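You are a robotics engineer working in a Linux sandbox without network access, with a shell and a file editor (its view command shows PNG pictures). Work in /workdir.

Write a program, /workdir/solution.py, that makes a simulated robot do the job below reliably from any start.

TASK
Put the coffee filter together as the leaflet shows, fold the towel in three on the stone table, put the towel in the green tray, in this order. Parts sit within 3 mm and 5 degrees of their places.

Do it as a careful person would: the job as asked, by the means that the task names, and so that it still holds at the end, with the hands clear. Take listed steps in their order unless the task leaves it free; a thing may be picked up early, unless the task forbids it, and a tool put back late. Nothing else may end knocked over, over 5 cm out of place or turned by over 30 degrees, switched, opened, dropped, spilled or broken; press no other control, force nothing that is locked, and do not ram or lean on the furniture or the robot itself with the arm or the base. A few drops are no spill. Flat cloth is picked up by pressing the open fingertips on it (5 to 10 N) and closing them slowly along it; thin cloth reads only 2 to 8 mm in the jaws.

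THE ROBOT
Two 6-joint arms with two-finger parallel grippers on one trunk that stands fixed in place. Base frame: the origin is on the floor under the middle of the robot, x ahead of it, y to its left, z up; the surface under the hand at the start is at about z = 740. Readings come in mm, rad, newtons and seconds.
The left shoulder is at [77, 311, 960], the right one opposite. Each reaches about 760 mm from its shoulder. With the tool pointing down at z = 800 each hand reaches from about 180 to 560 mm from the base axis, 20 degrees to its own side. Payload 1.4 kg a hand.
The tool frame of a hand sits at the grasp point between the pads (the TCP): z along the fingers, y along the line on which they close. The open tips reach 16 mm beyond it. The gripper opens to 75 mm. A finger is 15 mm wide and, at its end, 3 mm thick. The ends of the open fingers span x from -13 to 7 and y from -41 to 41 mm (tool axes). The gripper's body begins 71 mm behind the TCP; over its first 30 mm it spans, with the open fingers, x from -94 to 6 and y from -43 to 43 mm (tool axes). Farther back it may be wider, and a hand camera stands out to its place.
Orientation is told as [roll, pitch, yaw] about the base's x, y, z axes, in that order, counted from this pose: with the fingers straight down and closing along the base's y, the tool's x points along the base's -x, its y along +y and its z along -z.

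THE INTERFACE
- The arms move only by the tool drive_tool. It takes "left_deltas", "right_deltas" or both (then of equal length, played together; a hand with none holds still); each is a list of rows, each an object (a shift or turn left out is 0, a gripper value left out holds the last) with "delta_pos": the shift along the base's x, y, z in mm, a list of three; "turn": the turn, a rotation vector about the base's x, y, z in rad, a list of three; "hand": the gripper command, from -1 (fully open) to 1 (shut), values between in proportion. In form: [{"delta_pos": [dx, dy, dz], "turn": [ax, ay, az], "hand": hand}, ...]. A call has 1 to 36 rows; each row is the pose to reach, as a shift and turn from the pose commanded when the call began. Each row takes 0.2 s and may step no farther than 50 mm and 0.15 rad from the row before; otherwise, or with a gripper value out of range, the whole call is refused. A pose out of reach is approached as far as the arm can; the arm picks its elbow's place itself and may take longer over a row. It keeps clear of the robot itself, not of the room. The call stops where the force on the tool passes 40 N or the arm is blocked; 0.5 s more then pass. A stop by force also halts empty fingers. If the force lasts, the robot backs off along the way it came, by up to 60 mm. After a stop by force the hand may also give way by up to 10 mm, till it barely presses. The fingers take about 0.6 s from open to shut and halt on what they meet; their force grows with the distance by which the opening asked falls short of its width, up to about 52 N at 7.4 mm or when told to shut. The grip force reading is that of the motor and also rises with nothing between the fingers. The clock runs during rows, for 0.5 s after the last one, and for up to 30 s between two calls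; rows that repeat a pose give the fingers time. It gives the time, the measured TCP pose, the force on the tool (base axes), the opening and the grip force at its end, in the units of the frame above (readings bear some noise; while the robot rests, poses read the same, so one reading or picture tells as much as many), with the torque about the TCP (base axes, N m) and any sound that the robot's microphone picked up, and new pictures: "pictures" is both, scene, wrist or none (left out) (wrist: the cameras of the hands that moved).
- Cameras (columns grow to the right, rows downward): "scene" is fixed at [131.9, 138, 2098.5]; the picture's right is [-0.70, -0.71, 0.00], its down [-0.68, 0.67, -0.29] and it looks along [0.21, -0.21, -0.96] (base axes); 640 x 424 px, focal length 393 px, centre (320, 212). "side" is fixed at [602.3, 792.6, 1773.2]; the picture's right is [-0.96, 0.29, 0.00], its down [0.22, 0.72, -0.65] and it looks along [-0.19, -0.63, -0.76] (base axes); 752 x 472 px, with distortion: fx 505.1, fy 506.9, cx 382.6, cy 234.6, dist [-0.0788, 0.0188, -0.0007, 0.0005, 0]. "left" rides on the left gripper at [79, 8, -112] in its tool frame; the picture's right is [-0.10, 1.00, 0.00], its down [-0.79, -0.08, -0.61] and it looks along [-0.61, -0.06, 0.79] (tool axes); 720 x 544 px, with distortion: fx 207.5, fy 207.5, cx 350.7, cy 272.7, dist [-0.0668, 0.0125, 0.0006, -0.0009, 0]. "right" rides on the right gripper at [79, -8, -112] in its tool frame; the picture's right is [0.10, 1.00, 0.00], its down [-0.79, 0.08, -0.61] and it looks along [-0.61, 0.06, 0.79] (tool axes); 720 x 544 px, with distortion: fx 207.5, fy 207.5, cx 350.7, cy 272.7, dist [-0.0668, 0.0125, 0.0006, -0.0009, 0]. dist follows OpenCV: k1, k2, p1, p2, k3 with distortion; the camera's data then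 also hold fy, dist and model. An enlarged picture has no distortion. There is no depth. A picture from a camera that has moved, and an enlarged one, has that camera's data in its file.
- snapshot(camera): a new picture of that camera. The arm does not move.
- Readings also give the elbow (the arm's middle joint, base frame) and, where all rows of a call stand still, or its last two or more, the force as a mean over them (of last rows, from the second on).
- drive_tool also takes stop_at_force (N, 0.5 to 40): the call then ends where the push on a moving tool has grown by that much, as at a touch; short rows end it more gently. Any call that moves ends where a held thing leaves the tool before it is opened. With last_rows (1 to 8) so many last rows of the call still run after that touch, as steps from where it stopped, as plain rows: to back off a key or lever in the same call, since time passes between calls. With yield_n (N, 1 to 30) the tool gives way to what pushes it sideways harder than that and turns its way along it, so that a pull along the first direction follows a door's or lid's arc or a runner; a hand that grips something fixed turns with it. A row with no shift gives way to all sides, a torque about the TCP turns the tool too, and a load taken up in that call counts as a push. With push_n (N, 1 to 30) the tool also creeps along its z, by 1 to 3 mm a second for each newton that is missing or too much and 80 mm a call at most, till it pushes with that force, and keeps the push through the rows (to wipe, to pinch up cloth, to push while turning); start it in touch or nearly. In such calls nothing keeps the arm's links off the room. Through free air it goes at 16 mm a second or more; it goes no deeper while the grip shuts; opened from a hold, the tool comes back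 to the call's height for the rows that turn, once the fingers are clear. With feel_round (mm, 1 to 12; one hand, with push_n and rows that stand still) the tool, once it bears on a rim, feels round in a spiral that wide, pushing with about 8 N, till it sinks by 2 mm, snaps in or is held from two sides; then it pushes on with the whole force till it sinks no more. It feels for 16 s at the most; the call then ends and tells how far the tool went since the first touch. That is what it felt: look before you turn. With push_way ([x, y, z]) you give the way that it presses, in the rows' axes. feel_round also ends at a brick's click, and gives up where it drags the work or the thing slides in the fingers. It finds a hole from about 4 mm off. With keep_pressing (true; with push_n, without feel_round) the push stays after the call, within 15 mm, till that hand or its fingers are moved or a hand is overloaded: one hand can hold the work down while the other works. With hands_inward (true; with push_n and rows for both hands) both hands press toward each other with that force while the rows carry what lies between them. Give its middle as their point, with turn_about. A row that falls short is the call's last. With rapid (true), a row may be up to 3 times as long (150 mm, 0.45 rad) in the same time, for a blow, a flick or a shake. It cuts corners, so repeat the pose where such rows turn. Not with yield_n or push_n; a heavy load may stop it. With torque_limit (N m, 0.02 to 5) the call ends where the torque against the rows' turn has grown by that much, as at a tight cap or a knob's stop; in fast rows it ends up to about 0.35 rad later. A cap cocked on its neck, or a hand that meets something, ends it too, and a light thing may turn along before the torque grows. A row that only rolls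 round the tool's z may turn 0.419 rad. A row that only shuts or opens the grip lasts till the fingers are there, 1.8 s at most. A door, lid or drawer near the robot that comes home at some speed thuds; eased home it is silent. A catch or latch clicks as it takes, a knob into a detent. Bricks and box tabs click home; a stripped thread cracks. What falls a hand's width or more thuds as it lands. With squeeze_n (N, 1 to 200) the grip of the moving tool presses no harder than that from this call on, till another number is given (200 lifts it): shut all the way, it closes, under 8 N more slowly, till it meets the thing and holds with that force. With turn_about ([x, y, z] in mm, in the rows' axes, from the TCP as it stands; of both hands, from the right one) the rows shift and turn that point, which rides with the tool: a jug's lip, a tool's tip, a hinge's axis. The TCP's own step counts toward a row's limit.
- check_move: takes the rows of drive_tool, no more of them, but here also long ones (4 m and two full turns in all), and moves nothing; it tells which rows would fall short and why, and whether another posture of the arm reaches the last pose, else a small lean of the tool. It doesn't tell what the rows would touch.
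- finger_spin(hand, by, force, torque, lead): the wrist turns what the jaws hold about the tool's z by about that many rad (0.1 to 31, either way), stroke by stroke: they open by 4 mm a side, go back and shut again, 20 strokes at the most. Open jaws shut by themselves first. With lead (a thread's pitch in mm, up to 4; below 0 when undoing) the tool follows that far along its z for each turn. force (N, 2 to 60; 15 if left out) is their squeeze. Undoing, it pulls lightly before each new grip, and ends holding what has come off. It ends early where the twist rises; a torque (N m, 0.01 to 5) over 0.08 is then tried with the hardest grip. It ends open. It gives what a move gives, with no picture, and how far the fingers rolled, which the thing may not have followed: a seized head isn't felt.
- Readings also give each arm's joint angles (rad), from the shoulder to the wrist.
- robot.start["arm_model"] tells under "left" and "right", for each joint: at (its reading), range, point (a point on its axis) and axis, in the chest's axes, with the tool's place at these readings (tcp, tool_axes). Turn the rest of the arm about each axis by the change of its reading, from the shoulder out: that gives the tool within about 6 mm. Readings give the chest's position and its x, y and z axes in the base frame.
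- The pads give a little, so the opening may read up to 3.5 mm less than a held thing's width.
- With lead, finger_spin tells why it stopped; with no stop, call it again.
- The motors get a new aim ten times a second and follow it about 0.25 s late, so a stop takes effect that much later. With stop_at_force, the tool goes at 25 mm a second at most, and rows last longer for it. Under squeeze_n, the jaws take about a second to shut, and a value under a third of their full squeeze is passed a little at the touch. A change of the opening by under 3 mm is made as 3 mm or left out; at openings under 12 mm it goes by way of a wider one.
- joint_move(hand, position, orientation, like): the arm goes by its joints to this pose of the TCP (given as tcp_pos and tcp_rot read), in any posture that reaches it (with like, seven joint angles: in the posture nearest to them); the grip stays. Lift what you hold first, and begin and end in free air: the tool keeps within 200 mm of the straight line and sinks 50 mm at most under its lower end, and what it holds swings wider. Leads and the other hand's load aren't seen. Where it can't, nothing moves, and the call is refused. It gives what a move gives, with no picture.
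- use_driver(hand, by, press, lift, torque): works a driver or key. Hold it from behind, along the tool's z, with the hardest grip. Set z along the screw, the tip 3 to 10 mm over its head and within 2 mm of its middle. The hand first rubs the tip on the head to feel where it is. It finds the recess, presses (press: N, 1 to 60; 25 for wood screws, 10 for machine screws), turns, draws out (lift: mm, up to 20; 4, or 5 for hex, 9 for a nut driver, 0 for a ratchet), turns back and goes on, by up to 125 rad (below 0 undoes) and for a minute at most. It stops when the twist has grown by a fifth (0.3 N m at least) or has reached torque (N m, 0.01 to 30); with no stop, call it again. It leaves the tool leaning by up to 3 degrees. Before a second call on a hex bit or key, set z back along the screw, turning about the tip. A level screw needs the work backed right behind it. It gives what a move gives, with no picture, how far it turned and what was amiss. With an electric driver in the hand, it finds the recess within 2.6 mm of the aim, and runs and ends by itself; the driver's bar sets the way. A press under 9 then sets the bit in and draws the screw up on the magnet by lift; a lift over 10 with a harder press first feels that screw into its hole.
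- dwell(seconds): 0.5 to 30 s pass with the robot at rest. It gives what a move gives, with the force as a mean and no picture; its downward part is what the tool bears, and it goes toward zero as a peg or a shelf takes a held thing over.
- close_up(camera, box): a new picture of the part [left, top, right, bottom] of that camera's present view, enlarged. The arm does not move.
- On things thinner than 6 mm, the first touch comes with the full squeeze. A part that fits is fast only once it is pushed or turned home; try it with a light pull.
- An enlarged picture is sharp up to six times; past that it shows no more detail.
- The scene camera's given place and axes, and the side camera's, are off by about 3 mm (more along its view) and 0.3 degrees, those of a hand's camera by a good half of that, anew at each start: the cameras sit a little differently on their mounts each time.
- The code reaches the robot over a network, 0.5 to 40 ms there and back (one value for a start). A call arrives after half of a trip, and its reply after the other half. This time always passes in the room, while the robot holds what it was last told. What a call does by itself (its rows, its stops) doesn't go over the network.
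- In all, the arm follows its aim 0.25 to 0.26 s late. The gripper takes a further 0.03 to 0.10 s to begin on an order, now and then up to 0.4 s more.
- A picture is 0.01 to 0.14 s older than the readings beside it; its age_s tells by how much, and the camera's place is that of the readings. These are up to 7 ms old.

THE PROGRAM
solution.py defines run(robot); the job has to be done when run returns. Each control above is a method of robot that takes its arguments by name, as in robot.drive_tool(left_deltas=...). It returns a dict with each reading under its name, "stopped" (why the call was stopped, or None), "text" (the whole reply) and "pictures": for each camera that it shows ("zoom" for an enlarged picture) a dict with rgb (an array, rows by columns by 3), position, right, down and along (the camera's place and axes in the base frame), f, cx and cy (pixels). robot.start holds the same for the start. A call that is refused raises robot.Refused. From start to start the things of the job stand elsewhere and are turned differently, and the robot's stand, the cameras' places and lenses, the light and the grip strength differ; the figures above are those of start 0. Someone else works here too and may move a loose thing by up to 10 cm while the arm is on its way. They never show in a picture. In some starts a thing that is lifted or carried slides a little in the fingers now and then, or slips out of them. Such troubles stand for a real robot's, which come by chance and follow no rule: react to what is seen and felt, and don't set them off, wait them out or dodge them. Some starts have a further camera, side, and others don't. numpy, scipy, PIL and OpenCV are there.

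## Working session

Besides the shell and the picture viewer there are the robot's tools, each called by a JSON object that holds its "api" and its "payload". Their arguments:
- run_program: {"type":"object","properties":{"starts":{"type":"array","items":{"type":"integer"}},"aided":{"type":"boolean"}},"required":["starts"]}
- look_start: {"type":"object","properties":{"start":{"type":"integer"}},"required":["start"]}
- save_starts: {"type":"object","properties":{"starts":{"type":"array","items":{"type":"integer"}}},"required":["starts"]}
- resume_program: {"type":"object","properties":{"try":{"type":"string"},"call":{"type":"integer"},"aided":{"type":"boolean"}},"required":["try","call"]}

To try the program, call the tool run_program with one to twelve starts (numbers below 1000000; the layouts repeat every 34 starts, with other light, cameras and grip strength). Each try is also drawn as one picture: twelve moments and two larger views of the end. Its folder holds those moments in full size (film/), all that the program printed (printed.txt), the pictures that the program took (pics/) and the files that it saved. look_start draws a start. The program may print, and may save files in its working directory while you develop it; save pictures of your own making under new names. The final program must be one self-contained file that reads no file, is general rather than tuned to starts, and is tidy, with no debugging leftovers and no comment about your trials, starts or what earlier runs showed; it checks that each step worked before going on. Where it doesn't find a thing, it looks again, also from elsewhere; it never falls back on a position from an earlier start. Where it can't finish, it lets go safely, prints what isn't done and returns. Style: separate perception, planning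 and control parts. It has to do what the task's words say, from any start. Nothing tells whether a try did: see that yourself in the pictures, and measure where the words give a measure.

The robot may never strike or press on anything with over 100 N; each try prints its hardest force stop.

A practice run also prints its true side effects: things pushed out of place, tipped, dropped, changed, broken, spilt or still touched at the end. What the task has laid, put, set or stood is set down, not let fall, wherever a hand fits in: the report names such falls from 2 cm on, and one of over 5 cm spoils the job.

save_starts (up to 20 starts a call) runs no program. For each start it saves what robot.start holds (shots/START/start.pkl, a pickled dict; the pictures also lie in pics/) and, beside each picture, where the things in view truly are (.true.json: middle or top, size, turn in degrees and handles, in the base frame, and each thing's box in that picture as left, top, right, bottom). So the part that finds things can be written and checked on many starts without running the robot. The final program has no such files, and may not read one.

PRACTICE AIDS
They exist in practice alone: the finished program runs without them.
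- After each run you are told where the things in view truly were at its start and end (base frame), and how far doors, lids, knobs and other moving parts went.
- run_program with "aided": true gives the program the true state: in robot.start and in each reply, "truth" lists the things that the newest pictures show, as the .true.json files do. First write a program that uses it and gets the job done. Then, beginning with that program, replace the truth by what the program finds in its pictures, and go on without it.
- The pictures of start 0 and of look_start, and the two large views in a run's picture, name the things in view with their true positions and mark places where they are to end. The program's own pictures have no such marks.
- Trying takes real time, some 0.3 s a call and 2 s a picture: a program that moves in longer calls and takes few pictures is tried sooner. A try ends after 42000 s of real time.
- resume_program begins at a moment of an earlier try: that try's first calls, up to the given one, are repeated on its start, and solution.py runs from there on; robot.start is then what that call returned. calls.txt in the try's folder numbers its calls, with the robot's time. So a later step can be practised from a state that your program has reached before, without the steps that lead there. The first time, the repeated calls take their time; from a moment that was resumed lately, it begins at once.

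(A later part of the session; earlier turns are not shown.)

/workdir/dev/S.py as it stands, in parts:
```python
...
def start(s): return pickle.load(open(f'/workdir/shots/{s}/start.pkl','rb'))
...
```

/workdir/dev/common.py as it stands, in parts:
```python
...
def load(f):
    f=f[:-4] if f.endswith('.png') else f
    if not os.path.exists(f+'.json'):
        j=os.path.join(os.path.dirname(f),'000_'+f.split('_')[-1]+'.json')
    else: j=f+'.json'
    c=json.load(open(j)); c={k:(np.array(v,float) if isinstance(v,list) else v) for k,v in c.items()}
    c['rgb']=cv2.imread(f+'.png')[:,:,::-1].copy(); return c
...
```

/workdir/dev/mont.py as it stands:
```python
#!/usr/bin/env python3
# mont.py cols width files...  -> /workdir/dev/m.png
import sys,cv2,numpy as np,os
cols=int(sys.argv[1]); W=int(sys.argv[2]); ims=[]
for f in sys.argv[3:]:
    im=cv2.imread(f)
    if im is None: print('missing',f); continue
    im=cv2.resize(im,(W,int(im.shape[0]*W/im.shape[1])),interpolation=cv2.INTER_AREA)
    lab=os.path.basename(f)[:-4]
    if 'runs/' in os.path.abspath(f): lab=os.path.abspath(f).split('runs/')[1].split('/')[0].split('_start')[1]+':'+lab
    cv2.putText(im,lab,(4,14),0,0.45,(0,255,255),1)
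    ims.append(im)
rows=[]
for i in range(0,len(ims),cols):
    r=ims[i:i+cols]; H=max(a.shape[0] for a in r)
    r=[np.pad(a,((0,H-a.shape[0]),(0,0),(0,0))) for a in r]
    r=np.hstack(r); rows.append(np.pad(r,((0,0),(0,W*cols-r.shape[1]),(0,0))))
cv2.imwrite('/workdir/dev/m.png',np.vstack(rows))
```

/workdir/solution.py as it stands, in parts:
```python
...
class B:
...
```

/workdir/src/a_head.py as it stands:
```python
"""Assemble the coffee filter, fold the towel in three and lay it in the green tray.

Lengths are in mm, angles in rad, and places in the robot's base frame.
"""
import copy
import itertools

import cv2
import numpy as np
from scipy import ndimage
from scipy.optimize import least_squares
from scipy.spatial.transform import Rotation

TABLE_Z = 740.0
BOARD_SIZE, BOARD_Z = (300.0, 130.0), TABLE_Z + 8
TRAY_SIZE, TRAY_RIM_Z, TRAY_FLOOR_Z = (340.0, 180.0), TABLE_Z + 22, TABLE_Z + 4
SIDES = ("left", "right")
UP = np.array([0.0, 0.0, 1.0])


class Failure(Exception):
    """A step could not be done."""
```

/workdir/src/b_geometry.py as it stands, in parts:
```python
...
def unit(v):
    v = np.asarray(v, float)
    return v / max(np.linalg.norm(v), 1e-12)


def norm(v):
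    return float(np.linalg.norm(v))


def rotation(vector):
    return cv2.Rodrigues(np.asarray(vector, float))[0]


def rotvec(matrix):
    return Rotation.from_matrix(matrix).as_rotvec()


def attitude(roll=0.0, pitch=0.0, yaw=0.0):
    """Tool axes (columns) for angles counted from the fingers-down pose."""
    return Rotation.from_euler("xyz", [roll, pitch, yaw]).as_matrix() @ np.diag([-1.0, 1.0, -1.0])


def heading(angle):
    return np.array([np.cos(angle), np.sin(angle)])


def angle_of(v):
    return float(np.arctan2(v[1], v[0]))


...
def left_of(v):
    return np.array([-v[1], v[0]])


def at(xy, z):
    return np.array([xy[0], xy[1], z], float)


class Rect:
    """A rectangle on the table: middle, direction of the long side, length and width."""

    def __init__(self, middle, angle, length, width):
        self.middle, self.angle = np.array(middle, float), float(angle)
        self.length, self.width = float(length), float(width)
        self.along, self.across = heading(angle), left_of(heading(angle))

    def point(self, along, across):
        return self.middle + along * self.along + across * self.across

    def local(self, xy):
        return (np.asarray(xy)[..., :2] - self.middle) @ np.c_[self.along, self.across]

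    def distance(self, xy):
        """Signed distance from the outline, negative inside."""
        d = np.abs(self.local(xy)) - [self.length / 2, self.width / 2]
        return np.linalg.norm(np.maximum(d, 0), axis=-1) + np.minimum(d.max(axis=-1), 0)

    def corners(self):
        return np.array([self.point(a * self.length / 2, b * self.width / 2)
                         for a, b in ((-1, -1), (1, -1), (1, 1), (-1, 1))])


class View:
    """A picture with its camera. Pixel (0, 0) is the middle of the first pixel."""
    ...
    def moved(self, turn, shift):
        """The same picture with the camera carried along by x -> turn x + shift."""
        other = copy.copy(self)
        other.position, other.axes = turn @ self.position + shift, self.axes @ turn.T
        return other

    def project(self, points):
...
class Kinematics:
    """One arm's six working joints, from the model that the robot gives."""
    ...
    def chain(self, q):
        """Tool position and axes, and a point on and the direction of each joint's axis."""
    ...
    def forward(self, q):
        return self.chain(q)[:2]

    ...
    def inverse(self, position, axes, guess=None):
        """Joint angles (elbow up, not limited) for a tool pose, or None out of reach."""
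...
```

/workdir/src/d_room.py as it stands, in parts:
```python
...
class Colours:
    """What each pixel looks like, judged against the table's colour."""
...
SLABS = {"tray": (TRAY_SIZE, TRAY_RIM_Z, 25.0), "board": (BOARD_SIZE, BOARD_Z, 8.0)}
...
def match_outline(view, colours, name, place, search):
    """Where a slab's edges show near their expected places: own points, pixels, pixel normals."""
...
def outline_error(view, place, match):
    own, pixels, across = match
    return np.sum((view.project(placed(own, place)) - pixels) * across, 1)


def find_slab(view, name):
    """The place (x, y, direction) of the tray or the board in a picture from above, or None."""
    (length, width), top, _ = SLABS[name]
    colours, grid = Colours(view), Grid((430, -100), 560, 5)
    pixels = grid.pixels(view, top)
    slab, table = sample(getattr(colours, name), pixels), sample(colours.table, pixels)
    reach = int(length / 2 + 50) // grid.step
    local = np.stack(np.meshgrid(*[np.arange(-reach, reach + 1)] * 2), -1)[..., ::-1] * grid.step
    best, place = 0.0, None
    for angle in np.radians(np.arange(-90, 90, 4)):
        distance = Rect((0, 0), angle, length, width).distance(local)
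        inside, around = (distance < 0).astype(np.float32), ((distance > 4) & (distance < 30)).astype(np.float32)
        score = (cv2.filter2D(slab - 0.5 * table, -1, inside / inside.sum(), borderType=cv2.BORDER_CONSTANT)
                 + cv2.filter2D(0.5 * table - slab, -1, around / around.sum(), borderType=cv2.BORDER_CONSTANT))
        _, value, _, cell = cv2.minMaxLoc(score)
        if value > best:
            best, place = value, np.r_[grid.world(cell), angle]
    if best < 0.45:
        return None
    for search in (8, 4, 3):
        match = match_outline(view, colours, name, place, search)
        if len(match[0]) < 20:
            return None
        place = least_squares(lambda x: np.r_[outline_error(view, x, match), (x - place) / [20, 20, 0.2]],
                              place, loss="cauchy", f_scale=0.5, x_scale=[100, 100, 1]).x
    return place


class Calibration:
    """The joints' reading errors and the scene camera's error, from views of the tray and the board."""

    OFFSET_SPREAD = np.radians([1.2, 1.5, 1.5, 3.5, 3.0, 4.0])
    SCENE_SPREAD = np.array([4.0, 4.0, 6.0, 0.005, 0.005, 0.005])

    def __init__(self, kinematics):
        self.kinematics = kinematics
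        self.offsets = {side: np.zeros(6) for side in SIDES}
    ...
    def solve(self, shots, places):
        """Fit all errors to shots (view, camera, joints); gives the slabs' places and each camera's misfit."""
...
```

View /workdir/dev/m.png

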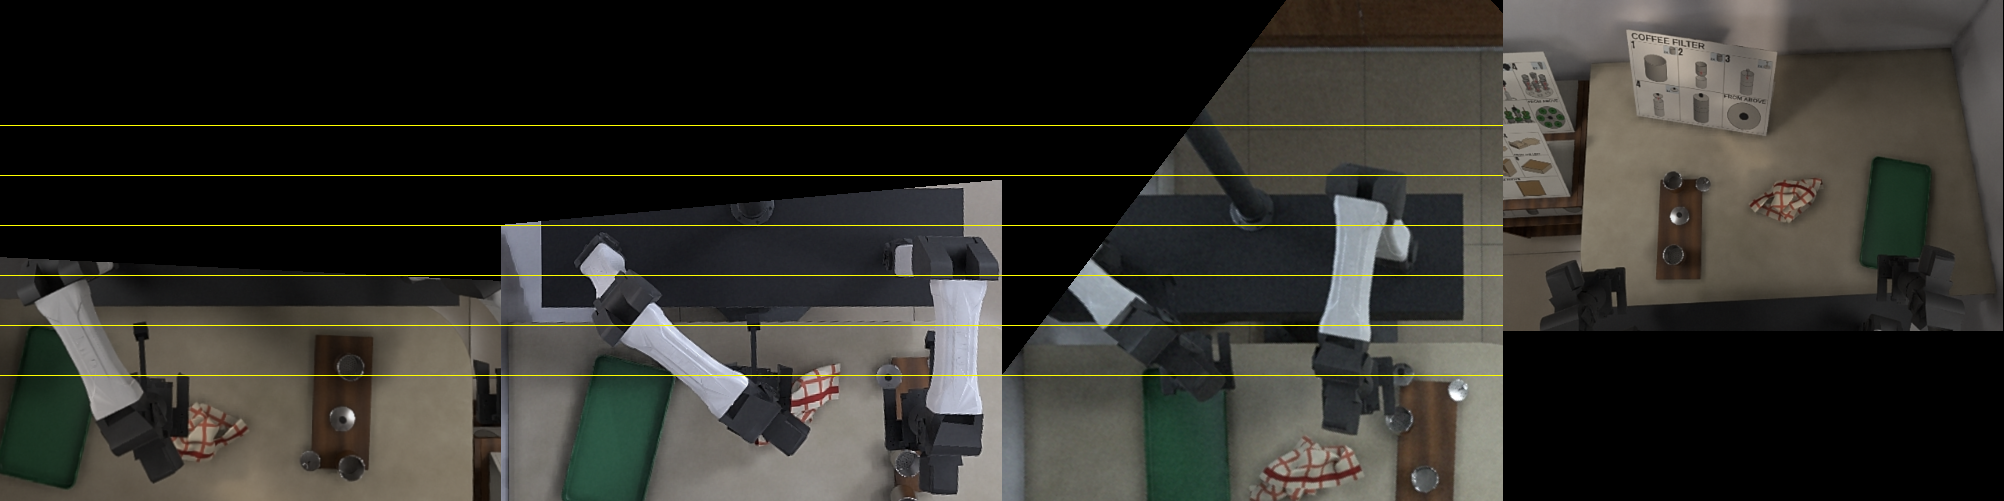

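```bash
cd /workdir; python3 - <<'E'
s=open('src/b_geometry.py').read()
s=s.replace('''class Rect:
''','''def fit(errors, x, mean, spread, scale, rounds=5):
    """Robust least squares: errors far beyond scale count little; x keeps near mean within spread."""
    x, spread = np.array(x, float), np.asarray(spread, float)
    for _ in range(rounds):
        e = errors(x)
        jacobian = np.array([(errors(x + step) - e) / 1e-4 for step in 1e-4 * np.diag(spread)])
        weighted = jacobian / (scale ** 2 + e * e)
        x -= spread * np.linalg.solve(weighted @ jacobian.T + np.eye(len(x)), weighted @ e + (x - mean) / spread)
    return x


class Rect:
''',1)
s+='''

class ArmErrors:
    """How an arm's true joint angles differ from those read: offsets, play and sag."""

    PLAY = np.radians([0.1, 0.1, 0.05, 0.12, 0.22, 0.2])
    COMPLIANCE = np.radians([0.0, 0.1, 0.05, 0.6, 0.6, 0.0]) / 100
    MEAN = np.r_[np.zeros(6), 1.0, 1.0]
    SPREAD = np.r_[np.radians([1.2, 1.2, 1.2, 3.5, 2.5, 4.0]), 0.7, 1.0]

    def __init__(self, kinematics, values=MEAN):
        self.kinematics, self.values = kinematics, np.array(values)

    def shift(self, q, lean):
        """True minus read angles; lean is the way (-1 to 1) that each motor last pulled."""
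        position, axes, points, joint_axes = self.kinematics.chain(q)
        arms = position + axes @ [-35, 0, -95] - points
        moment = arms[:, 0] * joint_axes[:, 1] - arms[:, 1] * joint_axes[:, 0] - [0, 350, 220, 0, 0, 0]
        return self.values[:6] - self.values[6] * self.PLAY * lean + self.values[7] * self.COMPLIANCE * moment

    def correct(self, view, q, lean):
        """A hand camera's view, moved from where it was read to where it truly is."""
        p0, r0 = self.kinematics.forward(q)
        p1, r1 = self.kinematics.forward(q + self.shift(q, lean))
        return view.moved(r1 @ r0.T, p1 - r1 @ r0.T @ p0)


def correct_scene(view, error):
    """The scene camera's view, shifted by error[:3] and turned by error[3:]."""
    turn = rotation(error[3:])
    return view.moved(turn, view.position + error[:3] - turn @ view.position)
'''
open('src/b_geometry.py','w').write(s)
s=open('src/d_room.py').read()
s=s[:s.index('class Calibration:')]
s=s.replace('''        place = least_squares(lambda x: np.r_[outline_error(view, x, match), (x - place) / [20, 20, 0.2]],
                              place, loss="cauchy", f_scale=0.5, x_scale=[100, 100, 1]).x
''','''        place = fit(lambda x: outline_error(view, x, match), place, place, [10, 10, 0.1], 1.0)
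''')
s+='''def calibrate(kinematics, scene_views, hand_shots, places):
    """Both arms' errors and the scene camera's error, from views of the tray and the board.

    hand_shots are (view, side, joint readings, lean); places are the slabs' rough places.
    Also gives the slabs' places and the misfit of each camera's edge points.
    """
    names = list(places)
    cameras = ["scene"] * len(scene_views) + [side for _, side, _, _ in hand_shots]
    colours = [Colours(view) for view in scene_views + [shot[0] for shot in hand_shots]]
    mean = np.r_[ArmErrors.MEAN, ArmErrors.MEAN, np.zeros(9), np.concatenate([places[name] for name in names])]
    spread = np.r_[ArmErrors.SPREAD, ArmErrors.SPREAD, 3, 3, 5, [0.005] * 3, [0.5] * 3, [30, 30, 0.1] * len(names)]

    def unpack(x):
        arms = {side: ArmErrors(kinematics[side], x[8 * i:8 * i + 8]) for i, side in enumerate(SIDES)}
        views = ([correct_scene(view, x[16:22]) for view in scene_views]
                 + [arms[side].correct(view, q, lean) for view, side, q, lean in hand_shots])
        return arms, views, dict(zip(names, x[25:].reshape(-1, 3)))

    def errors(x):
        _, views, slabs = unpack(x)
        edge_bias = dict(zip(SIDES + ("scene",), x[22:25]))
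        return [np.concatenate([outline_error(view, slabs[name], match[name]) for name in names]) - edge_bias[camera]
                for view, match, camera in zip(views, matches, cameras)]

    x = mean
    for search, scale in ((40, 16.0), (25, 8.0), (12, 4.0), (6, 2.5), (4, 2.0)):
        _, views, slabs = unpack(x)
        matches = [{name: match_outline(view, tint, name, slabs[name], 5 if camera == "scene" else search)
                    for name in names} for view, tint, camera in zip(views, colours, cameras)]
        weights = [3.0 if camera == "scene" else 1.0 for camera in cameras]
        x = fit(lambda x: np.concatenate([w * e for w, e in zip(weights, errors(x))]), x, mean, spread / 2, scale, 3)
    misfit = {camera: np.abs(np.concatenate([e for e, c in zip(errors(x), cameras) if c == camera]))
              for camera in set(cameras)}
    arms, _, slabs = unpack(x)
    return arms, x[16:22], slabs, misfit
'''
open('src/d_room.py','w').write(s)
s=open('src/a_head.py').read().replace('from scipy.optimize import least_squares\n','')
open('src/a_head.py','w').write(s)
E
cat > src/g_control.py <<'E'


# ======================================================================== control

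FULL_OPENING = 75.0
FINGERTIP = np.array([-3.0, 0.0, 16.0])


class Arm:
    """One arm: its readings, its true pose and an estimate of the pose last commanded."""

    FRICTION = np.array([0.0015, 0.005, 0.003, 0.013, 0.011, 0.013])

    def __init__(self, side, start):
        self.side, self.sign = side, 1.0 if side == "left" else -1.0
        self.kinematics = Kinematics(start["arm_model"][side], start["chest position"], start["chest axes"])
        self.errors = ArmErrors(self.kinematics)
        self.lean, self.lead, self.unsure = np.zeros(6), np.zeros(6), True
        self.read(start)
        self.aim = self.pose

    def read(self, reply):
        self.joints = np.array(reply[self.side + "_joint angles"], float)[Kinematics.JOINTS]
        self.read_pose = (np.array(reply[self.side + "_tcp_pos"], float), attitude(*reply[self.side + "_tcp_rot"]))
        self.opening = float(reply[self.side + "_opening"])
        self.force = np.array(reply[self.side + "_contact_force"], float)

    @property
    def pose(self):
        return self.kinematics.forward(self.joints + self.errors.shift(self.joints, self.lean))

    def joints_for(self, position, axes, margin=0.04, guess=None):
        """The readings at which the tool truly has this pose, or None."""
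        q = self.kinematics.inverse(position, axes, guess)
        if q is None:
            return None
        q = q - self.errors.shift(q, np.zeros(6))
        limits = self.kinematics.limits
        inside = np.all(q > limits[:, 0] + margin) and np.all(q < limits[:, 1] - margin)
        return q if inside and q[2] < 2.75 - 4 * margin else None

    def commands(self, path, reversal):
        """Joint commands along a path, each led by the friction that the joint will meet."""
        q, lean, lead, plan = self.joints, self.lean, self.lead, []
        for position, axes, _ in path:
            goal = self.joints_for(position, axes, -0.03, q)
            if goal is None:
                raise Failure(f"the {self.side} hand cannot reach {np.round(position).tolist()}")
            new_lean = np.clip(lean + (goal - q) / (0.001 + 0.15 * self.FRICTION), -1, 1)
            lead = lead + reversal * (new_lean - lean) * self.FRICTION
            q, lean = goal, new_lean
            plan.append((goal + lead + self.errors.values[6] * ArmErrors.PLAY * lean, lean))
        return plan

    def arrived(self, command, lean, moved, plain):
        """Update the friction estimate after a call that ended at this command."""
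        expected = lean * self.FRICTION
        surprise = command - self.joints - expected
        odd = not plain or np.any(abs(surprise) > 0.02 + self.FRICTION)
        self.lean = lean
        self.lead = expected if odd or self.unsure else expected + np.where(moved, 0.5, 1.0) * surprise
        self.unsure = odd


def line(start, position=None, axes=None, opening=None, step=40.0, count=None):
    """Waypoints (position, axes, opening) on the straight way from start."""
    position = start[0] if position is None else np.asarray(position, float)
    turn = np.zeros(3) if axes is None else rotvec(axes @ start[1].T)
    count = count or int(max(1, np.ceil(norm(position - start[0]) / step), np.ceil(norm(turn) / 0.12)))
    return [(start[0] + (position - start[0]) * i / count, rotation(turn * i / count) @ start[1], opening)
            for i in range(1, count + 1)]


def through(start, poses, step=40.0):
    """Waypoints from start through poses given as (position, axes) or (position, axes, opening)."""
    path = []
    for pose in poses:
        path += line(path[-1] if path else start, *pose, step=step)
    return path


def stretched(path, count):
    """The same path in count waypoints."""
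    poses = []
    for u in np.linspace(0, len(path) - 1, count + 1)[1:]:
        (p0, r0, _), (p1, r1, opening) = path[int(u)], path[int(np.ceil(u))]
        poses.append((p0 + (p1 - p0) * (u % 1), rotation(rotvec(r1 @ r0.T) * (u % 1)) @ r0, opening))
    return poses


class Rig:
    """The robot's arms and cameras, in true poses."""

    def __init__(self, robot):
        self.robot = robot
        self.arms = {side: Arm(side, robot.start) for side in SIDES}
        self.scene_error = np.zeros(6)
        self.lenses = {name: View(robot.start["pictures"][name]) for name in SIDES + ("scene",)}
        for side, arm in self.arms.items():
            position, axes = arm.read_pose
            self.lenses[side] = self.lenses[side].moved(axes.T, -axes.T @ position)
        self.stopped = None

    def take(self, reply):
        for arm in self.arms.values():
            arm.read(reply)
        self.stopped = reply["stopped"]

    @staticmethod
    def rows(arm, commands, openings):
        p0, r0 = arm.kinematics.forward(arm.joints + arm.lead)
        rows = []
        for command, opening in zip(commands, openings):
            position, axes = arm.kinematics.forward(command)
            rows.append({"delta_pos": (position - p0).tolist(), "turn": rotvec(axes @ r0.T).tolist()})
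            if opening is not None:
                rows[-1]["hand"] = float(np.clip(1 - 2 * opening / FULL_OPENING, -1, 1))
        return rows

    def schedule(self, paths, reversal):
        """For each arm (command, lean, opening) per row, with steps that are too long divided."""
        count = max(len(path) for path in paths.values())
        plans, parts = {}, np.ones(count, int)
        for side, path in paths.items():
            arm = self.arms[side]
            path = path + path[-1:] * (count - len(path))
            plans[side] = [(arm.joints + arm.lead, arm.lean, None)] + [
                (command, lean, point[2]) for (command, lean), point in zip(arm.commands(path, reversal), path)]
            poses = [arm.kinematics.forward(entry[0]) for entry in plans[side]]
            for i, ((p0, r0), (p1, r1)) in enumerate(zip(poses, poses[1:])):
                size = max(norm(p1 - p0) / 49, norm(rotvec(r1 @ r0.T)) / 0.147)
                parts[i] = max(parts[i], 1 if size < 1 else np.ceil(1.2 * size))
        return {side: [(a[0] + (b[0] - a[0]) * (k + 1) / n, b[1], b[2])
                       for a, b, n in zip(plan, plan[1:], parts) for k in range(n)] for side, plan in plans.items()}

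    def play(self, paths, reversal=1.0, **options):
        """Move the hands along their paths together; tells whether they got to the ends."""
        plans = self.schedule(paths, reversal)
        count, whole = len(next(iter(plans.values()))), True
        size = int(np.ceil(count / np.ceil(count / 36)))
        for first in range(0, count, size):
            chunks = {side: plan[first:first + size] for side, plan in plans.items()}
            before = {side: self.arms[side].joints for side in chunks}
            rows = {side + "_deltas": self.rows(self.arms[side], [c[0] for c in chunk], [c[2] for c in chunk])
                    for side, chunk in chunks.items()}
            self.take(self.robot.drive_tool(**rows, **options))
            for side, chunk in chunks.items():
                arm = self.arms[side]
                gaps = [norm(entry[0] - arm.joints) for entry in chunk]
                short = bool(self.stopped) or norm(arm.kinematics.forward(chunk[-1][0])[0] - arm.read_pose[0]) > 25
                command, lean, _ = chunk[int(np.argmin(gaps))] if short else chunk[-1]
                arm.arrived(command, lean, abs(arm.joints - before[side]) > 0.003, not short)
                whole &= not short
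            if not whole:
                break
        for side, path in paths.items():
            self.arms[side].aim = path[-1][:2] if whole else self.arms[side].pose
        return whole

    def move(self, side, position=None, axes=None, opening=None, step=40.0, **options):
        return self.play({side: line(self.arms[side].aim, position, axes, opening, step)}, **options)

    def move_all(self, poses, step=40.0, **options):
        """Take several hands through their poses, in step with each other from pose to pose."""
        paths = {side: [] for side in poses}
        for goals in zip(*poses.values()):
            starts = {side: paths[side][-1] if paths[side] else self.arms[side].aim for side in poses}
            count = max(len(line(starts[side], *goal, step=step)) for side, goal in zip(poses, goals))
            for side, goal in zip(poses, goals):
                paths[side] += line(starts[side], *goal, count=count)
        return self.play(paths, **options)

    def settle(self, poses, tolerance=1.5, tries=3):
        """Work off what friction has left between the hands and their poses."""
        for _ in range(tries):
            paths = {}
            for side, (position, axes) in poses.items():
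                p, r = self.arms[side].pose
                if norm(p - position) > tolerance or norm(rotvec(r @ axes.T)) > 0.012 * tolerance:
                    self.arms[side].unsure = True
                    self.arms[side].lead = self.arms[side].lean * Arm.FRICTION
                    paths[side] = line((p, r), position, axes, step=15.0)
            if not paths:
                break
            self.play(paths, reversal=0.75)

    def stand(self, openings, **options):
        """Work the fingers through these openings (None holds) with no step of the arms."""
        rows = {side + "_deltas": [{} if w is None else {"hand": float(np.clip(1 - 2 * w / FULL_OPENING, -1, 1))}
                                   for w in widths] for side, widths in openings.items()}
        self.take(self.robot.drive_tool(**rows, **options))
        if "push_n" in options:
            for side in openings:
                arm = self.arms[side]
                arm.aim, arm.unsure = arm.pose, True

    def is_clear(self, side, poses):
        """Whether the robot itself finds this way through poses free and in reach."""
        arm = self.arms[side]
        commands = [arm.joints_for(pose[0], pose[1], 0.0) for pose in poses]
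        if any(command is None for command in commands):
            return False
        reply = self.robot.check_move(**{side + "_deltas": self.rows(arm, commands, [None] * len(commands))})
        return "short" not in reply["text"]

    def true_view(self, camera, view):
        if camera == "scene":
            return correct_scene(view, self.scene_error)
        arm = self.arms[camera]
        return arm.errors.correct(view, arm.joints, arm.lean)

    def lens(self, camera):
        """A camera as it now truly stands, without a new picture."""
        if camera == "scene":
            return self.true_view(camera, self.lenses[camera])
        position, axes = self.arms[camera].read_pose
        return self.true_view(camera, self.lenses[camera].moved(axes, position))

    def raw_picture(self, camera):
        return View(self.robot.snapshot(camera=camera)["pictures"][camera])

    def picture(self, camera):
        return self.true_view(camera, self.raw_picture(camera))

    def close_up(self, camera, points):
        """An enlarged picture that holds these points, as far as the camera sees them."""
        lens = self.lens(camera)
        pixels = np.clip(lens.project(points), 0, lens.size)
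        low, high = pixels.min(0), pixels.max(0)
        half = lens.size * np.clip(np.max((high - low) / lens.size), 1 / 6, 0.95) / 2
        middle = np.clip((low + high) / 2, half, lens.size - half)
        box = [int(round(v)) for v in np.r_[middle - half, middle + half]]
        return self.true_view(camera, View(self.robot.close_up(camera=camera, box=box)["pictures"]["zoom"]))


def around(point, radius):
    """Points that bound a ball."""
    return np.asarray(point, float) + radius * np.r_[np.eye(3), -np.eye(3)]
E
cat > src/h_job.py <<'E'


# ======================================================================== the job: common steps

SAFE_Z = 890.0


def leaning_out(arm, position, yaw=None, least=0.0, most=1.5, margin=0.08):
    """The most upright tool axes with this yaw that reach a position, or None."""
    yaw = arm.kinematics.bearing(position) if yaw is None else yaw
    for tilt in np.arange(least, most + 1e-6, 0.05):
        axes = attitude(0.0, -tilt, yaw)
        if arm.joints_for(position, axes, margin) is not None:
            return axes
    return None


class Bench:
    """The rig and what is known of the table."""

    def __init__(self, rig):
        self.rig = rig
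        self.slabs = {}

    def slab(self, name):
        return Rect(self.slabs[name][:2], self.slabs[name][2], *SLABS[name][0])

    def rest_pose(self, side):
        arm = self.rig.arms[side]
        return at(arm.kinematics.base + [115, 30 * arm.sign], 1030), attitude(0.0, -0.35, 0.0)

    def way_up(self, side):
        """A pose straight above the hand, clear of all that stands on the table."""
        arm = self.rig.arms[side]
        position, axes = arm.aim
        top = np.array([max(position[0], 270.0), position[1], max(position[2], SAFE_Z)])
        if position[2] >= SAFE_Z:
            return position, axes
        while arm.joints_for(top, axes) is None:
            tilted = leaning_out(arm, top, angle_of(left_of(-axes[:2, 1])))
            if tilted is not None:
                return top, tilted
            top[:2] += 15 * unit(arm.kinematics.base - top[:2])
        return top, axes

    def park(self, sides=SIDES):
        """Draw the hands back over the platform, out of the scene camera's view of the table."""
        sides = [side for side in sides if norm(self.rig.arms[side].aim[0] - self.rest_pose(side)[0]) > 20]
        if sides:
            self.rig.move_all({side: [self.way_up(side), self.rest_pose(side)] for side in sides}, step=46.0)

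    def survey_poses(self, side):
        """Varied hand poses from which the camera sees the tray and the board."""
        arm = self.rig.arms[side]
        middle = np.mean([place[:2] for place in self.slabs.values()], axis=0)
        bearing = np.clip(arm.kinematics.bearing(middle), -0.85, 0.85)
        poses = []
        for swing, reach, z, tilt, turn in ((0.0, 290, 960, 0.05, 0.35), (-0.45, 330, 885, 0.0, -0.3),
                                            (-0.4, 420, 900, 0.0, 0.6), (-0.15, 510, 930, 0.4, 0.9),
                                            (0.1, 490, 940, 0.35, -0.1), (0.15, 400, 885, -0.1, -0.4),
                                            (0.1, 340, 900, 0.0, 0.8)):
            direction = bearing - arm.sign * swing
            position = at(arm.kinematics.base + reach * heading(direction), z)
            position[0] = max(position[0], 280.0)
            axes = leaning_out(arm, position, direction + arm.sign * turn, tilt, margin=0.2)
            if axes is not None:
                poses.append((position, axes))
        return poses

    def calibrate(self):
        """Find the tray and the board, and with them the errors of the arms and the scene camera."""
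        rig = self.rig
        self.park()
        scene = rig.raw_picture("scene")
        self.slabs = {name: find_slab(scene, name) for name in SLABS}
        shots = []
        for side in SIDES:
            arm = rig.arms[side]
            for pose in self.survey_poses(side):
                rig.move(side, *pose, step=46.0)
                shots.append((rig.raw_picture(side), side, arm.joints, arm.lean))
            self.park([side])
        errors, rig.scene_error, self.slabs, misfit = calibrate(
            {side: arm.kinematics for side, arm in rig.arms.items()}, [scene], shots, self.slabs)
        for side, arm in rig.arms.items():
            arm.errors = errors[side]
            arm.aim = arm.pose
        return misfit, scene, shots
E
cat > dev/harness.py <<'E'


# ---- development harness
import os, sys, time, pickle
np.set_printoptions(precision=1,suppress=True,linewidth=170)
def start_no(): return int(os.getcwd().split('_start')[1].split('_')[0])
class Spy:
    def __init__(s,robot):
        s.r=robot; s.start=robot.start; s.Refused=robot.Refused; s.n=0; s.t0=time.time(); s.t=0
        s.truth={t['name']:t for t in robot.start.get('truth',[])}
        sys.stdout=open('log.txt','w',buffering=1)
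    def __getattr__(s,name):
        if name.startswith('__'): raise AttributeError(name)
        def call(**kw):
            r=getattr(s.r,name)(**kw); s.n+=1; s.last=r; s.t=r.get('time_s',s.t)
            for t in r.get('truth',[]): s.truth[t['name']]=t
            notes=[l for l in r.get('text','').split('\n') if not l.startswith(('time_s','left_','right_','chest','left joints allow','right joints allow','taken','every row')) and 'of its own' not in l and l.strip()]
            if name=='drive_tool':
                print('#%d t=%.0f/%.0f'%(s.n,s.t,time.time()-s.t0),*['%s[%d] %s F%s op %s'%(h[0],len(kw[h+'_deltas']),r[h+'_tcp_pos'],r[h+'_contact_force'],r[h+'_opening']) for h in SIDES if h+'_deltas' in kw],{k:v for k,v in kw.items() if 'deltas' not in k} or '',*[n[:220] for n in notes])
            elif notes: print('#%d'%s.n,name,*[n[:220] for n in notes])
            return r
        return call
def checkpoint(obj,rig,name):
    spy=rig.robot; rig.stand({'left':[None]}); rig.robot=None
    pickle.dump((obj,spy.n,spy.truth),open('ck_%s.pkl'%name,'wb')); rig.robot=spy; print('CHECKPOINT',name,spy.n)
def restore(robot,run,name):
    obj,n,truth=pickle.load(open('/workdir/runs/%s_start%d/ck_%s.pkl'%(run,start_no(),name),'rb'))
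    spy=Spy(robot); spy.n=n; spy.truth=truth; obj.rig.robot=spy; return obj
def side_view(spy,P,rad):
    if not hasattr(Spy,'sv'): Spy.sv=View(spy.start['pictures']['side'] if 'side' in spy.start.get('pictures',{}) else spy.snapshot(camera='side')['pictures']['side'])
    v=Spy.sv; u=v.project(np.array(P,float)); h=v.size*np.clip(2*rad*v.focal[0]/norm(v.position-P)/v.size[1],1/6,.95)/2; u=np.clip(u,h,v.size-h)
    spy.close_up(camera='side',box=[int(a) for a in np.r_[u-h,u+h]])
E
cat > dev/mk.sh <<'E'
#!/bin/bash
# usage: mk.sh [dev files...] -> solution.py = src/*.py + dev files
cd /workdir/dev; cat ../src/*.py "$@" > /workdir/solution.py; python3 -m py_compile /workdir/solution.py
E
cat > dev/cl0.py <<'E'
def look(B,rad=230):
    spy=B.rig.robot; z=B.rig.close_up('scene',around(spy.truth['towel']['centre'],rad)); t=spy.truth['towel']
    print('LOOK #%d'%spy.n,t['own_corners'],t['lies_open'],t['top_z'],{k:v for k,v in t.items() if k not in('name','centre','corners','own_corners','lies_open','top_z','box')} or ''); return np.array(t['own_corners']),np.array(t['centre'])
def pinch(B,spec,width=40,push=6,n=8,squeeze=None,pic=True):
    rig=B.rig; up={}; dn={}
    for h,(xy,yaw) in spec.items():
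        arm=rig.arms[h]; R=leaning_out(arm,at(xy,757),yaw,most=0.75); yaw=angle_of(left_of(-R[:2,1]))
        a=at(xy,870)-R@FINGERTIP; up[h]=[(a,leaning_out(arm,a,yaw),width),(at(xy,800)-R@FINGERTIP,R)]; dn[h]=(at(xy,748)-R@FINGERTIP,R)
    rig.move_all(up); rig.move_all({h:[dn[h]] for h in dn},step=15); rig.settle(dn,2.5,1)
    print('  above',*[(rig.arms[h].pose[0]-dn[h][0],np.degrees(rotvec(rig.arms[h].pose[1]@dn[h][1].T))) for h in dn])
    kw={} if squeeze is None else {'squeeze_n':squeeze}
    rig.stand({h:[width]*3+list(np.linspace(width,0,n))+[0] for h in spec},push_n=push,**kw,**({'pictures':'wrist'} if pic else {}))
    print('  tips',*[rig.arms[h].pose[0]+rig.arms[h].pose[1]@FINGERTIP-at(spec[h][0],740) for h in dn])
E
cat > dev/e5.py <<'E'
def run(robot):
    spy=Spy(robot); rig=Rig(spy); B=Bench(rig); s=start_no()
    mis,scene,shots=B.calibrate(); pickle.dump((scene,shots,spy.truth),open('cal.pkl','wb'))
    print('CAL',{k:(len(v),round(float(np.median(v)),2)) for k,v in mis.items()},*[np.r_[np.degrees(a.errors.values[:6]),a.errors.values[6:]] for a in rig.arms.values()],B.slabs['tray'][:2]-spy.truth['green tray']['centre'][:2],B.slabs['board'][:2]-spy.truth['coffee filter board']['centre'][:2])
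    checkpoint(B,rig,'cal')
    C,m=look(B); yc=spy.truth['stone table']['top'][1]+10
    h='left'; arm=rig.arms[h]
    pinch(B,{h:(C[3,:2]+unit((m-C[3])[:2])*20,None)},width=40,squeeze=15)
    rig.move(h,arm.aim[0]+[0,0,80])
    p=np.array([430,yc,1170]); rig.move(h,p,leaning_out(arm,p)); 
    for yaw in (0.0,-0.8,-1.6):
        R=leaning_out(arm,p,yaw,margin=.05)
        if R is not None: rig.move(h,p,R); rig.stand({h:[None]*3}); side_view(spy,p-[0,0,200],240); print(spy.truth['towel']['own_corners'])
    checkpoint(B,rig,'hang')
E
dev/mk.sh harness.py cl0.py e5.py
```

```text
(no output)
```

{"api": "run_program", "payload": {"starts": [10,23,27,4], "aided": true}}

```text
start 10: the program crashed; ended at 36 s after 32 calls; force stops 0; side effects: none; picture: runs/008_start10/film.png
truly, at the start (base frame, mm): plain filter cup middle [511.0, 220.0, 777.0], turned -24.0 degrees; pierced filter chamber middle [294.0, 216.0, 782.0], turned -155.0 degrees; filter plunger middle [509.0, 129.0, 771.0], turned 77.0 degrees; filter lid middle [414.0, 207.0, 761.0], turned 88.0 degrees; towel middle [448.0, -122.0, 766.0], its own corners [[490.0, -137.0, 741.0], [479.0, -233.0, 741.0], [466.0, -190.0, 757.0], [443.0, 1.0, 741.0]], 18% lying open; stone table top [545.0, -100.0, 740.0], turned -90.0 degrees; towel tray top [386.0, -439.0, 744.0], turned -104.0 degrees; coffee filter board middle [379.0, 208.0, 744.0], turned -92.0 degrees; green tray middle [386.0, -439.0, 751.0], turned -104.0 degrees
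truly, at the end (base frame, mm): plain filter cup middle [511.0, 220.0, 777.0], turned -24.0 degrees; pierced filter chamber middle [294.0, 216.0, 782.0], turned -155.0 degrees; filter plunger middle [509.0, 129.0, 771.0], turned 77.0 degrees; filter lid middle [414.0, 207.0, 761.0], turned 88.0 degrees; towel middle [448.0, -122.0, 766.0], its own corners [[490.0, -137.0, 741.0], [479.0, -233.0, 741.0], [466.0, -190.0, 757.0], [443.0, 1.0, 741.0]], 18% lying open; stone table top [545.0, -100.0, 740.0], turned -90.0 degrees; towel tray top [386.0, -439.0, 744.0], turned -104.0 degrees; coffee filter board middle [379.0, 208.0, 744.0], turned -92.0 degrees; green tray middle [386.0, -439.0, 751.0], turned -104.0 degrees
Traceback (most recent call last):
  File "solution.py", line 793, in run
    mis,scene,shots=B.calibrate(); pickle.dump((scene,shots,spy.truth),open('cal.pkl','wb'))
                                   ~~~~~~~~~~~^^^^^^^^^^^^^^^^^^^^^^^^^^^^^^^^^^^^^^^^^^^^^^
_pickle.PicklingError: Can't pickle <class '<run_path>.View'>: import of module '<run_path>' failed

start 23: the program crashed; ended at 36 s after 32 calls; force stops 0; side effects: none; picture: runs/008_start23/film.png
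truly, at the start (base frame, mm): plain filter cup middle [554.0, 230.0, 774.0], turned -28.0 degrees; pierced filter chamber middle [332.0, 367.0, 782.0], turned -103.0 degrees; filter plunger middle [265.0, 301.0, 773.0], turned -111.0 degrees; filter lid middle [435.0, 310.0, 761.0], turned 80.0 degrees; towel middle [421.0, -11.0, 763.0], its own corners [[475.0, -23.0, 741.0], [427.0, -109.0, 741.0], [452.0, -87.0, 771.0], [406.0, 109.0, 741.0]], 20% lying open; stone table top [545.0, 0.0, 740.0], turned -90.0 degrees; towel tray top [361.0, -253.0, 744.0], turned -102.0 degrees; coffee filter board middle [400.0, 316.0, 744.0], turned -100.0 degrees; green tray middle [361.0, -253.0, 751.0], turned -102.0 degrees
truly, at the end (base frame, mm): plain filter cup middle [554.0, 230.0, 774.0], turned -28.0 degrees; pierced filter chamber middle [332.0, 367.0, 782.0], turned -103.0 degrees; filter plunger middle [265.0, 301.0, 773.0], turned -111.0 degrees; filter lid middle [435.0, 310.0, 761.0], turned 80.0 degrees; towel middle [421.0, -11.0, 763.0], its own corners [[475.0, -23.0, 741.0], [427.0, -109.0, 741.0], [452.0, -87.0, 771.0], [406.0, 109.0, 741.0]], 20% lying open; stone table top [545.0, 0.0, 740.0], turned -90.0 degrees; towel tray top [361.0, -253.0, 744.0], turned -102.0 degrees; green tray middle [361.0, -253.0, 751.0], turned -102.0 degrees; coffee filter board middle [400.0, 316.0, 744.0], turned -100.0 degrees
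Traceback (most recent call last):
  File "solution.py", line 793, in run
    mis,scene,shots=B.calibrate(); pickle.dump((scene,shots,spy.truth),open('cal.pkl','wb'))
                                   ~~~~~~~~~~~^^^^^^^^^^^^^^^^^^^^^^^^^^^^^^^^^^^^^^^^^^^^^^
_pickle.PicklingError: Can't pickle <class '<run_path>.View'>: import of module '<run_path>' failed

start 27: the program crashed; ended at 37 s after 32 calls; force stops 0; side effects: none; picture: runs/008_start27/film.png
truly, at the start (base frame, mm): plain filter cup middle [561.0, 306.0, 777.0], turned 25.0 degrees; pierced filter chamber middle [379.0, 333.0, 779.0], turned 113.0 degrees; filter plunger middle [323.0, 207.0, 773.0], turned 38.0 degrees; filter lid middle [463.0, 280.0, 761.0], turned 111.0 degrees; towel middle [450.0, -65.0, 763.0], its own corners [[494.0, -65.0, 741.0], [452.0, -147.0, 741.0], [484.0, -141.0, 759.0], [450.0, 40.0, 741.0]], 20% lying open; stone table top [595.0, -50.0, 740.0], turned -90.0 degrees; towel tray top [430.0, -336.0, 744.0], turned -86.0 degrees; green tray middle [430.0, -336.0, 751.0], turned -86.0 degrees; coffee filter board middle [430.0, 267.0, 744.0], turned -69.0 degrees
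truly, at the end (base frame, mm): plain filter cup middle [561.0, 306.0, 777.0], turned 25.0 degrees; pierced filter chamber middle [379.0, 333.0, 779.0], turned 113.0 degrees; filter plunger middle [323.0, 207.0, 773.0], turned 38.0 degrees; filter lid middle [463.0, 280.0, 761.0], turned 111.0 degrees; towel middle [450.0, -65.0, 763.0], its own corners [[494.0, -65.0, 741.0], [452.0, -147.0, 741.0], [484.0, -141.0, 759.0], [450.0, 40.0, 741.0]], 20% lying open; stone table top [595.0, -50.0, 740.0], turned -90.0 degrees; towel tray top [430.0, -336.0, 744.0], turned -86.0 degrees; green tray middle [430.0, -336.0, 751.0], turned -86.0 degrees; coffee filter board middle [430.0, 267.0, 744.0], turned -69.0 degrees
Traceback (most recent call last):
  File "solution.py", line 793, in run
    mis,scene,shots=B.calibrate(); pickle.dump((scene,shots,spy.truth),open('cal.pkl','wb'))
                                   ~~~~~~~~~~~^^^^^^^^^^^^^^^^^^^^^^^^^^^^^^^^^^^^^^^^^^^^^^
_pickle.PicklingError: Can't pickle <class '<run_path>.View'>: import of module '<run_path>' failed

start 4: the program crashed; ended at 37 s after 32 calls; force stops 0; side effects: none; picture: runs/008_start4/film.png
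truly, at the start (base frame, mm): plain filter cup middle [577.0, 276.0, 777.0], turned -28.0 degrees; pierced filter chamber middle [318.0, 240.0, 782.0], turned -114.0 degrees; filter plunger middle [294.0, 323.0, 773.0], turned -167.0 degrees; filter lid middle [466.0, 300.0, 761.0], turned 93.0 degrees; towel middle [499.0, -58.0, 761.0], its own corners [[565.0, -69.0, 741.0], [538.0, -157.0, 741.0], [508.0, -147.0, 765.0], [416.0, 2.0, 741.0]], 23% lying open; stone table top [595.0, -50.0, 740.0], turned -90.0 degrees; towel tray top [393.0, -372.0, 744.0], turned -97.0 degrees; coffee filter board middle [431.0, 298.0, 744.0], turned -87.0 degrees; green tray middle [393.0, -372.0, 751.0], turned -97.0 degrees
truly, at the end (base frame, mm): plain filter cup middle [577.0, 276.0, 777.0], turned -28.0 degrees; pierced filter chamber middle [318.0, 240.0, 782.0], turned -114.0 degrees; filter plunger middle [294.0, 323.0, 773.0], turned -167.0 degrees; filter lid middle [466.0, 300.0, 761.0], turned 93.0 degrees; towel middle [499.0, -58.0, 761.0], its own corners [[565.0, -69.0, 741.0], [538.0, -157.0, 741.0], [508.0, -147.0, 765.0], [416.0, 2.0, 741.0]], 23% lying open; stone table top [595.0, -50.0, 740.0], turned -90.0 degrees; towel tray top [393.0, -372.0, 744.0], turned -97.0 degrees; green tray middle [393.0, -372.0, 751.0], turned -97.0 degrees; coffee filter board middle [431.0, 298.0, 744.0], turned -87.0 degrees
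Traceback (most recent call last):
  File "solution.py", line 793, in run
    mis,scene,shots=B.calibrate(); pickle.dump((scene,shots,spy.truth),open('cal.pkl','wb'))
                                   ~~~~~~~~~~~^^^^^^^^^^^^^^^^^^^^^^^^^^^^^^^^^^^^^^^^^^^^^^
_pickle.PicklingError: Can't pickle <class '<run_path>.View'>: import of module '<run_path>' failed
```

```bash
cd /workdir/runs; grep -h "CAL\|above\|tips\|push_n\|^\[\[" 008*/log.txt | cut -c1-260;  /workdir/dev/mont.py 4 480 $(for s in 10 23 27 4; do ls 008_start$s/pics/*left.png | tail -1; ls 008_start$s/pics/*zoom.png | tail -3; done)
```

```text
ls: cannot access '008_start10/pics/*zoom.png': No such file or directory
ls: cannot access '008_start23/pics/*zoom.png': No such file or directory
ls: cannot access '008_start27/pics/*zoom.png': No such file or directory
ls: cannot access '008_start4/pics/*zoom.png': No such file or directory
```

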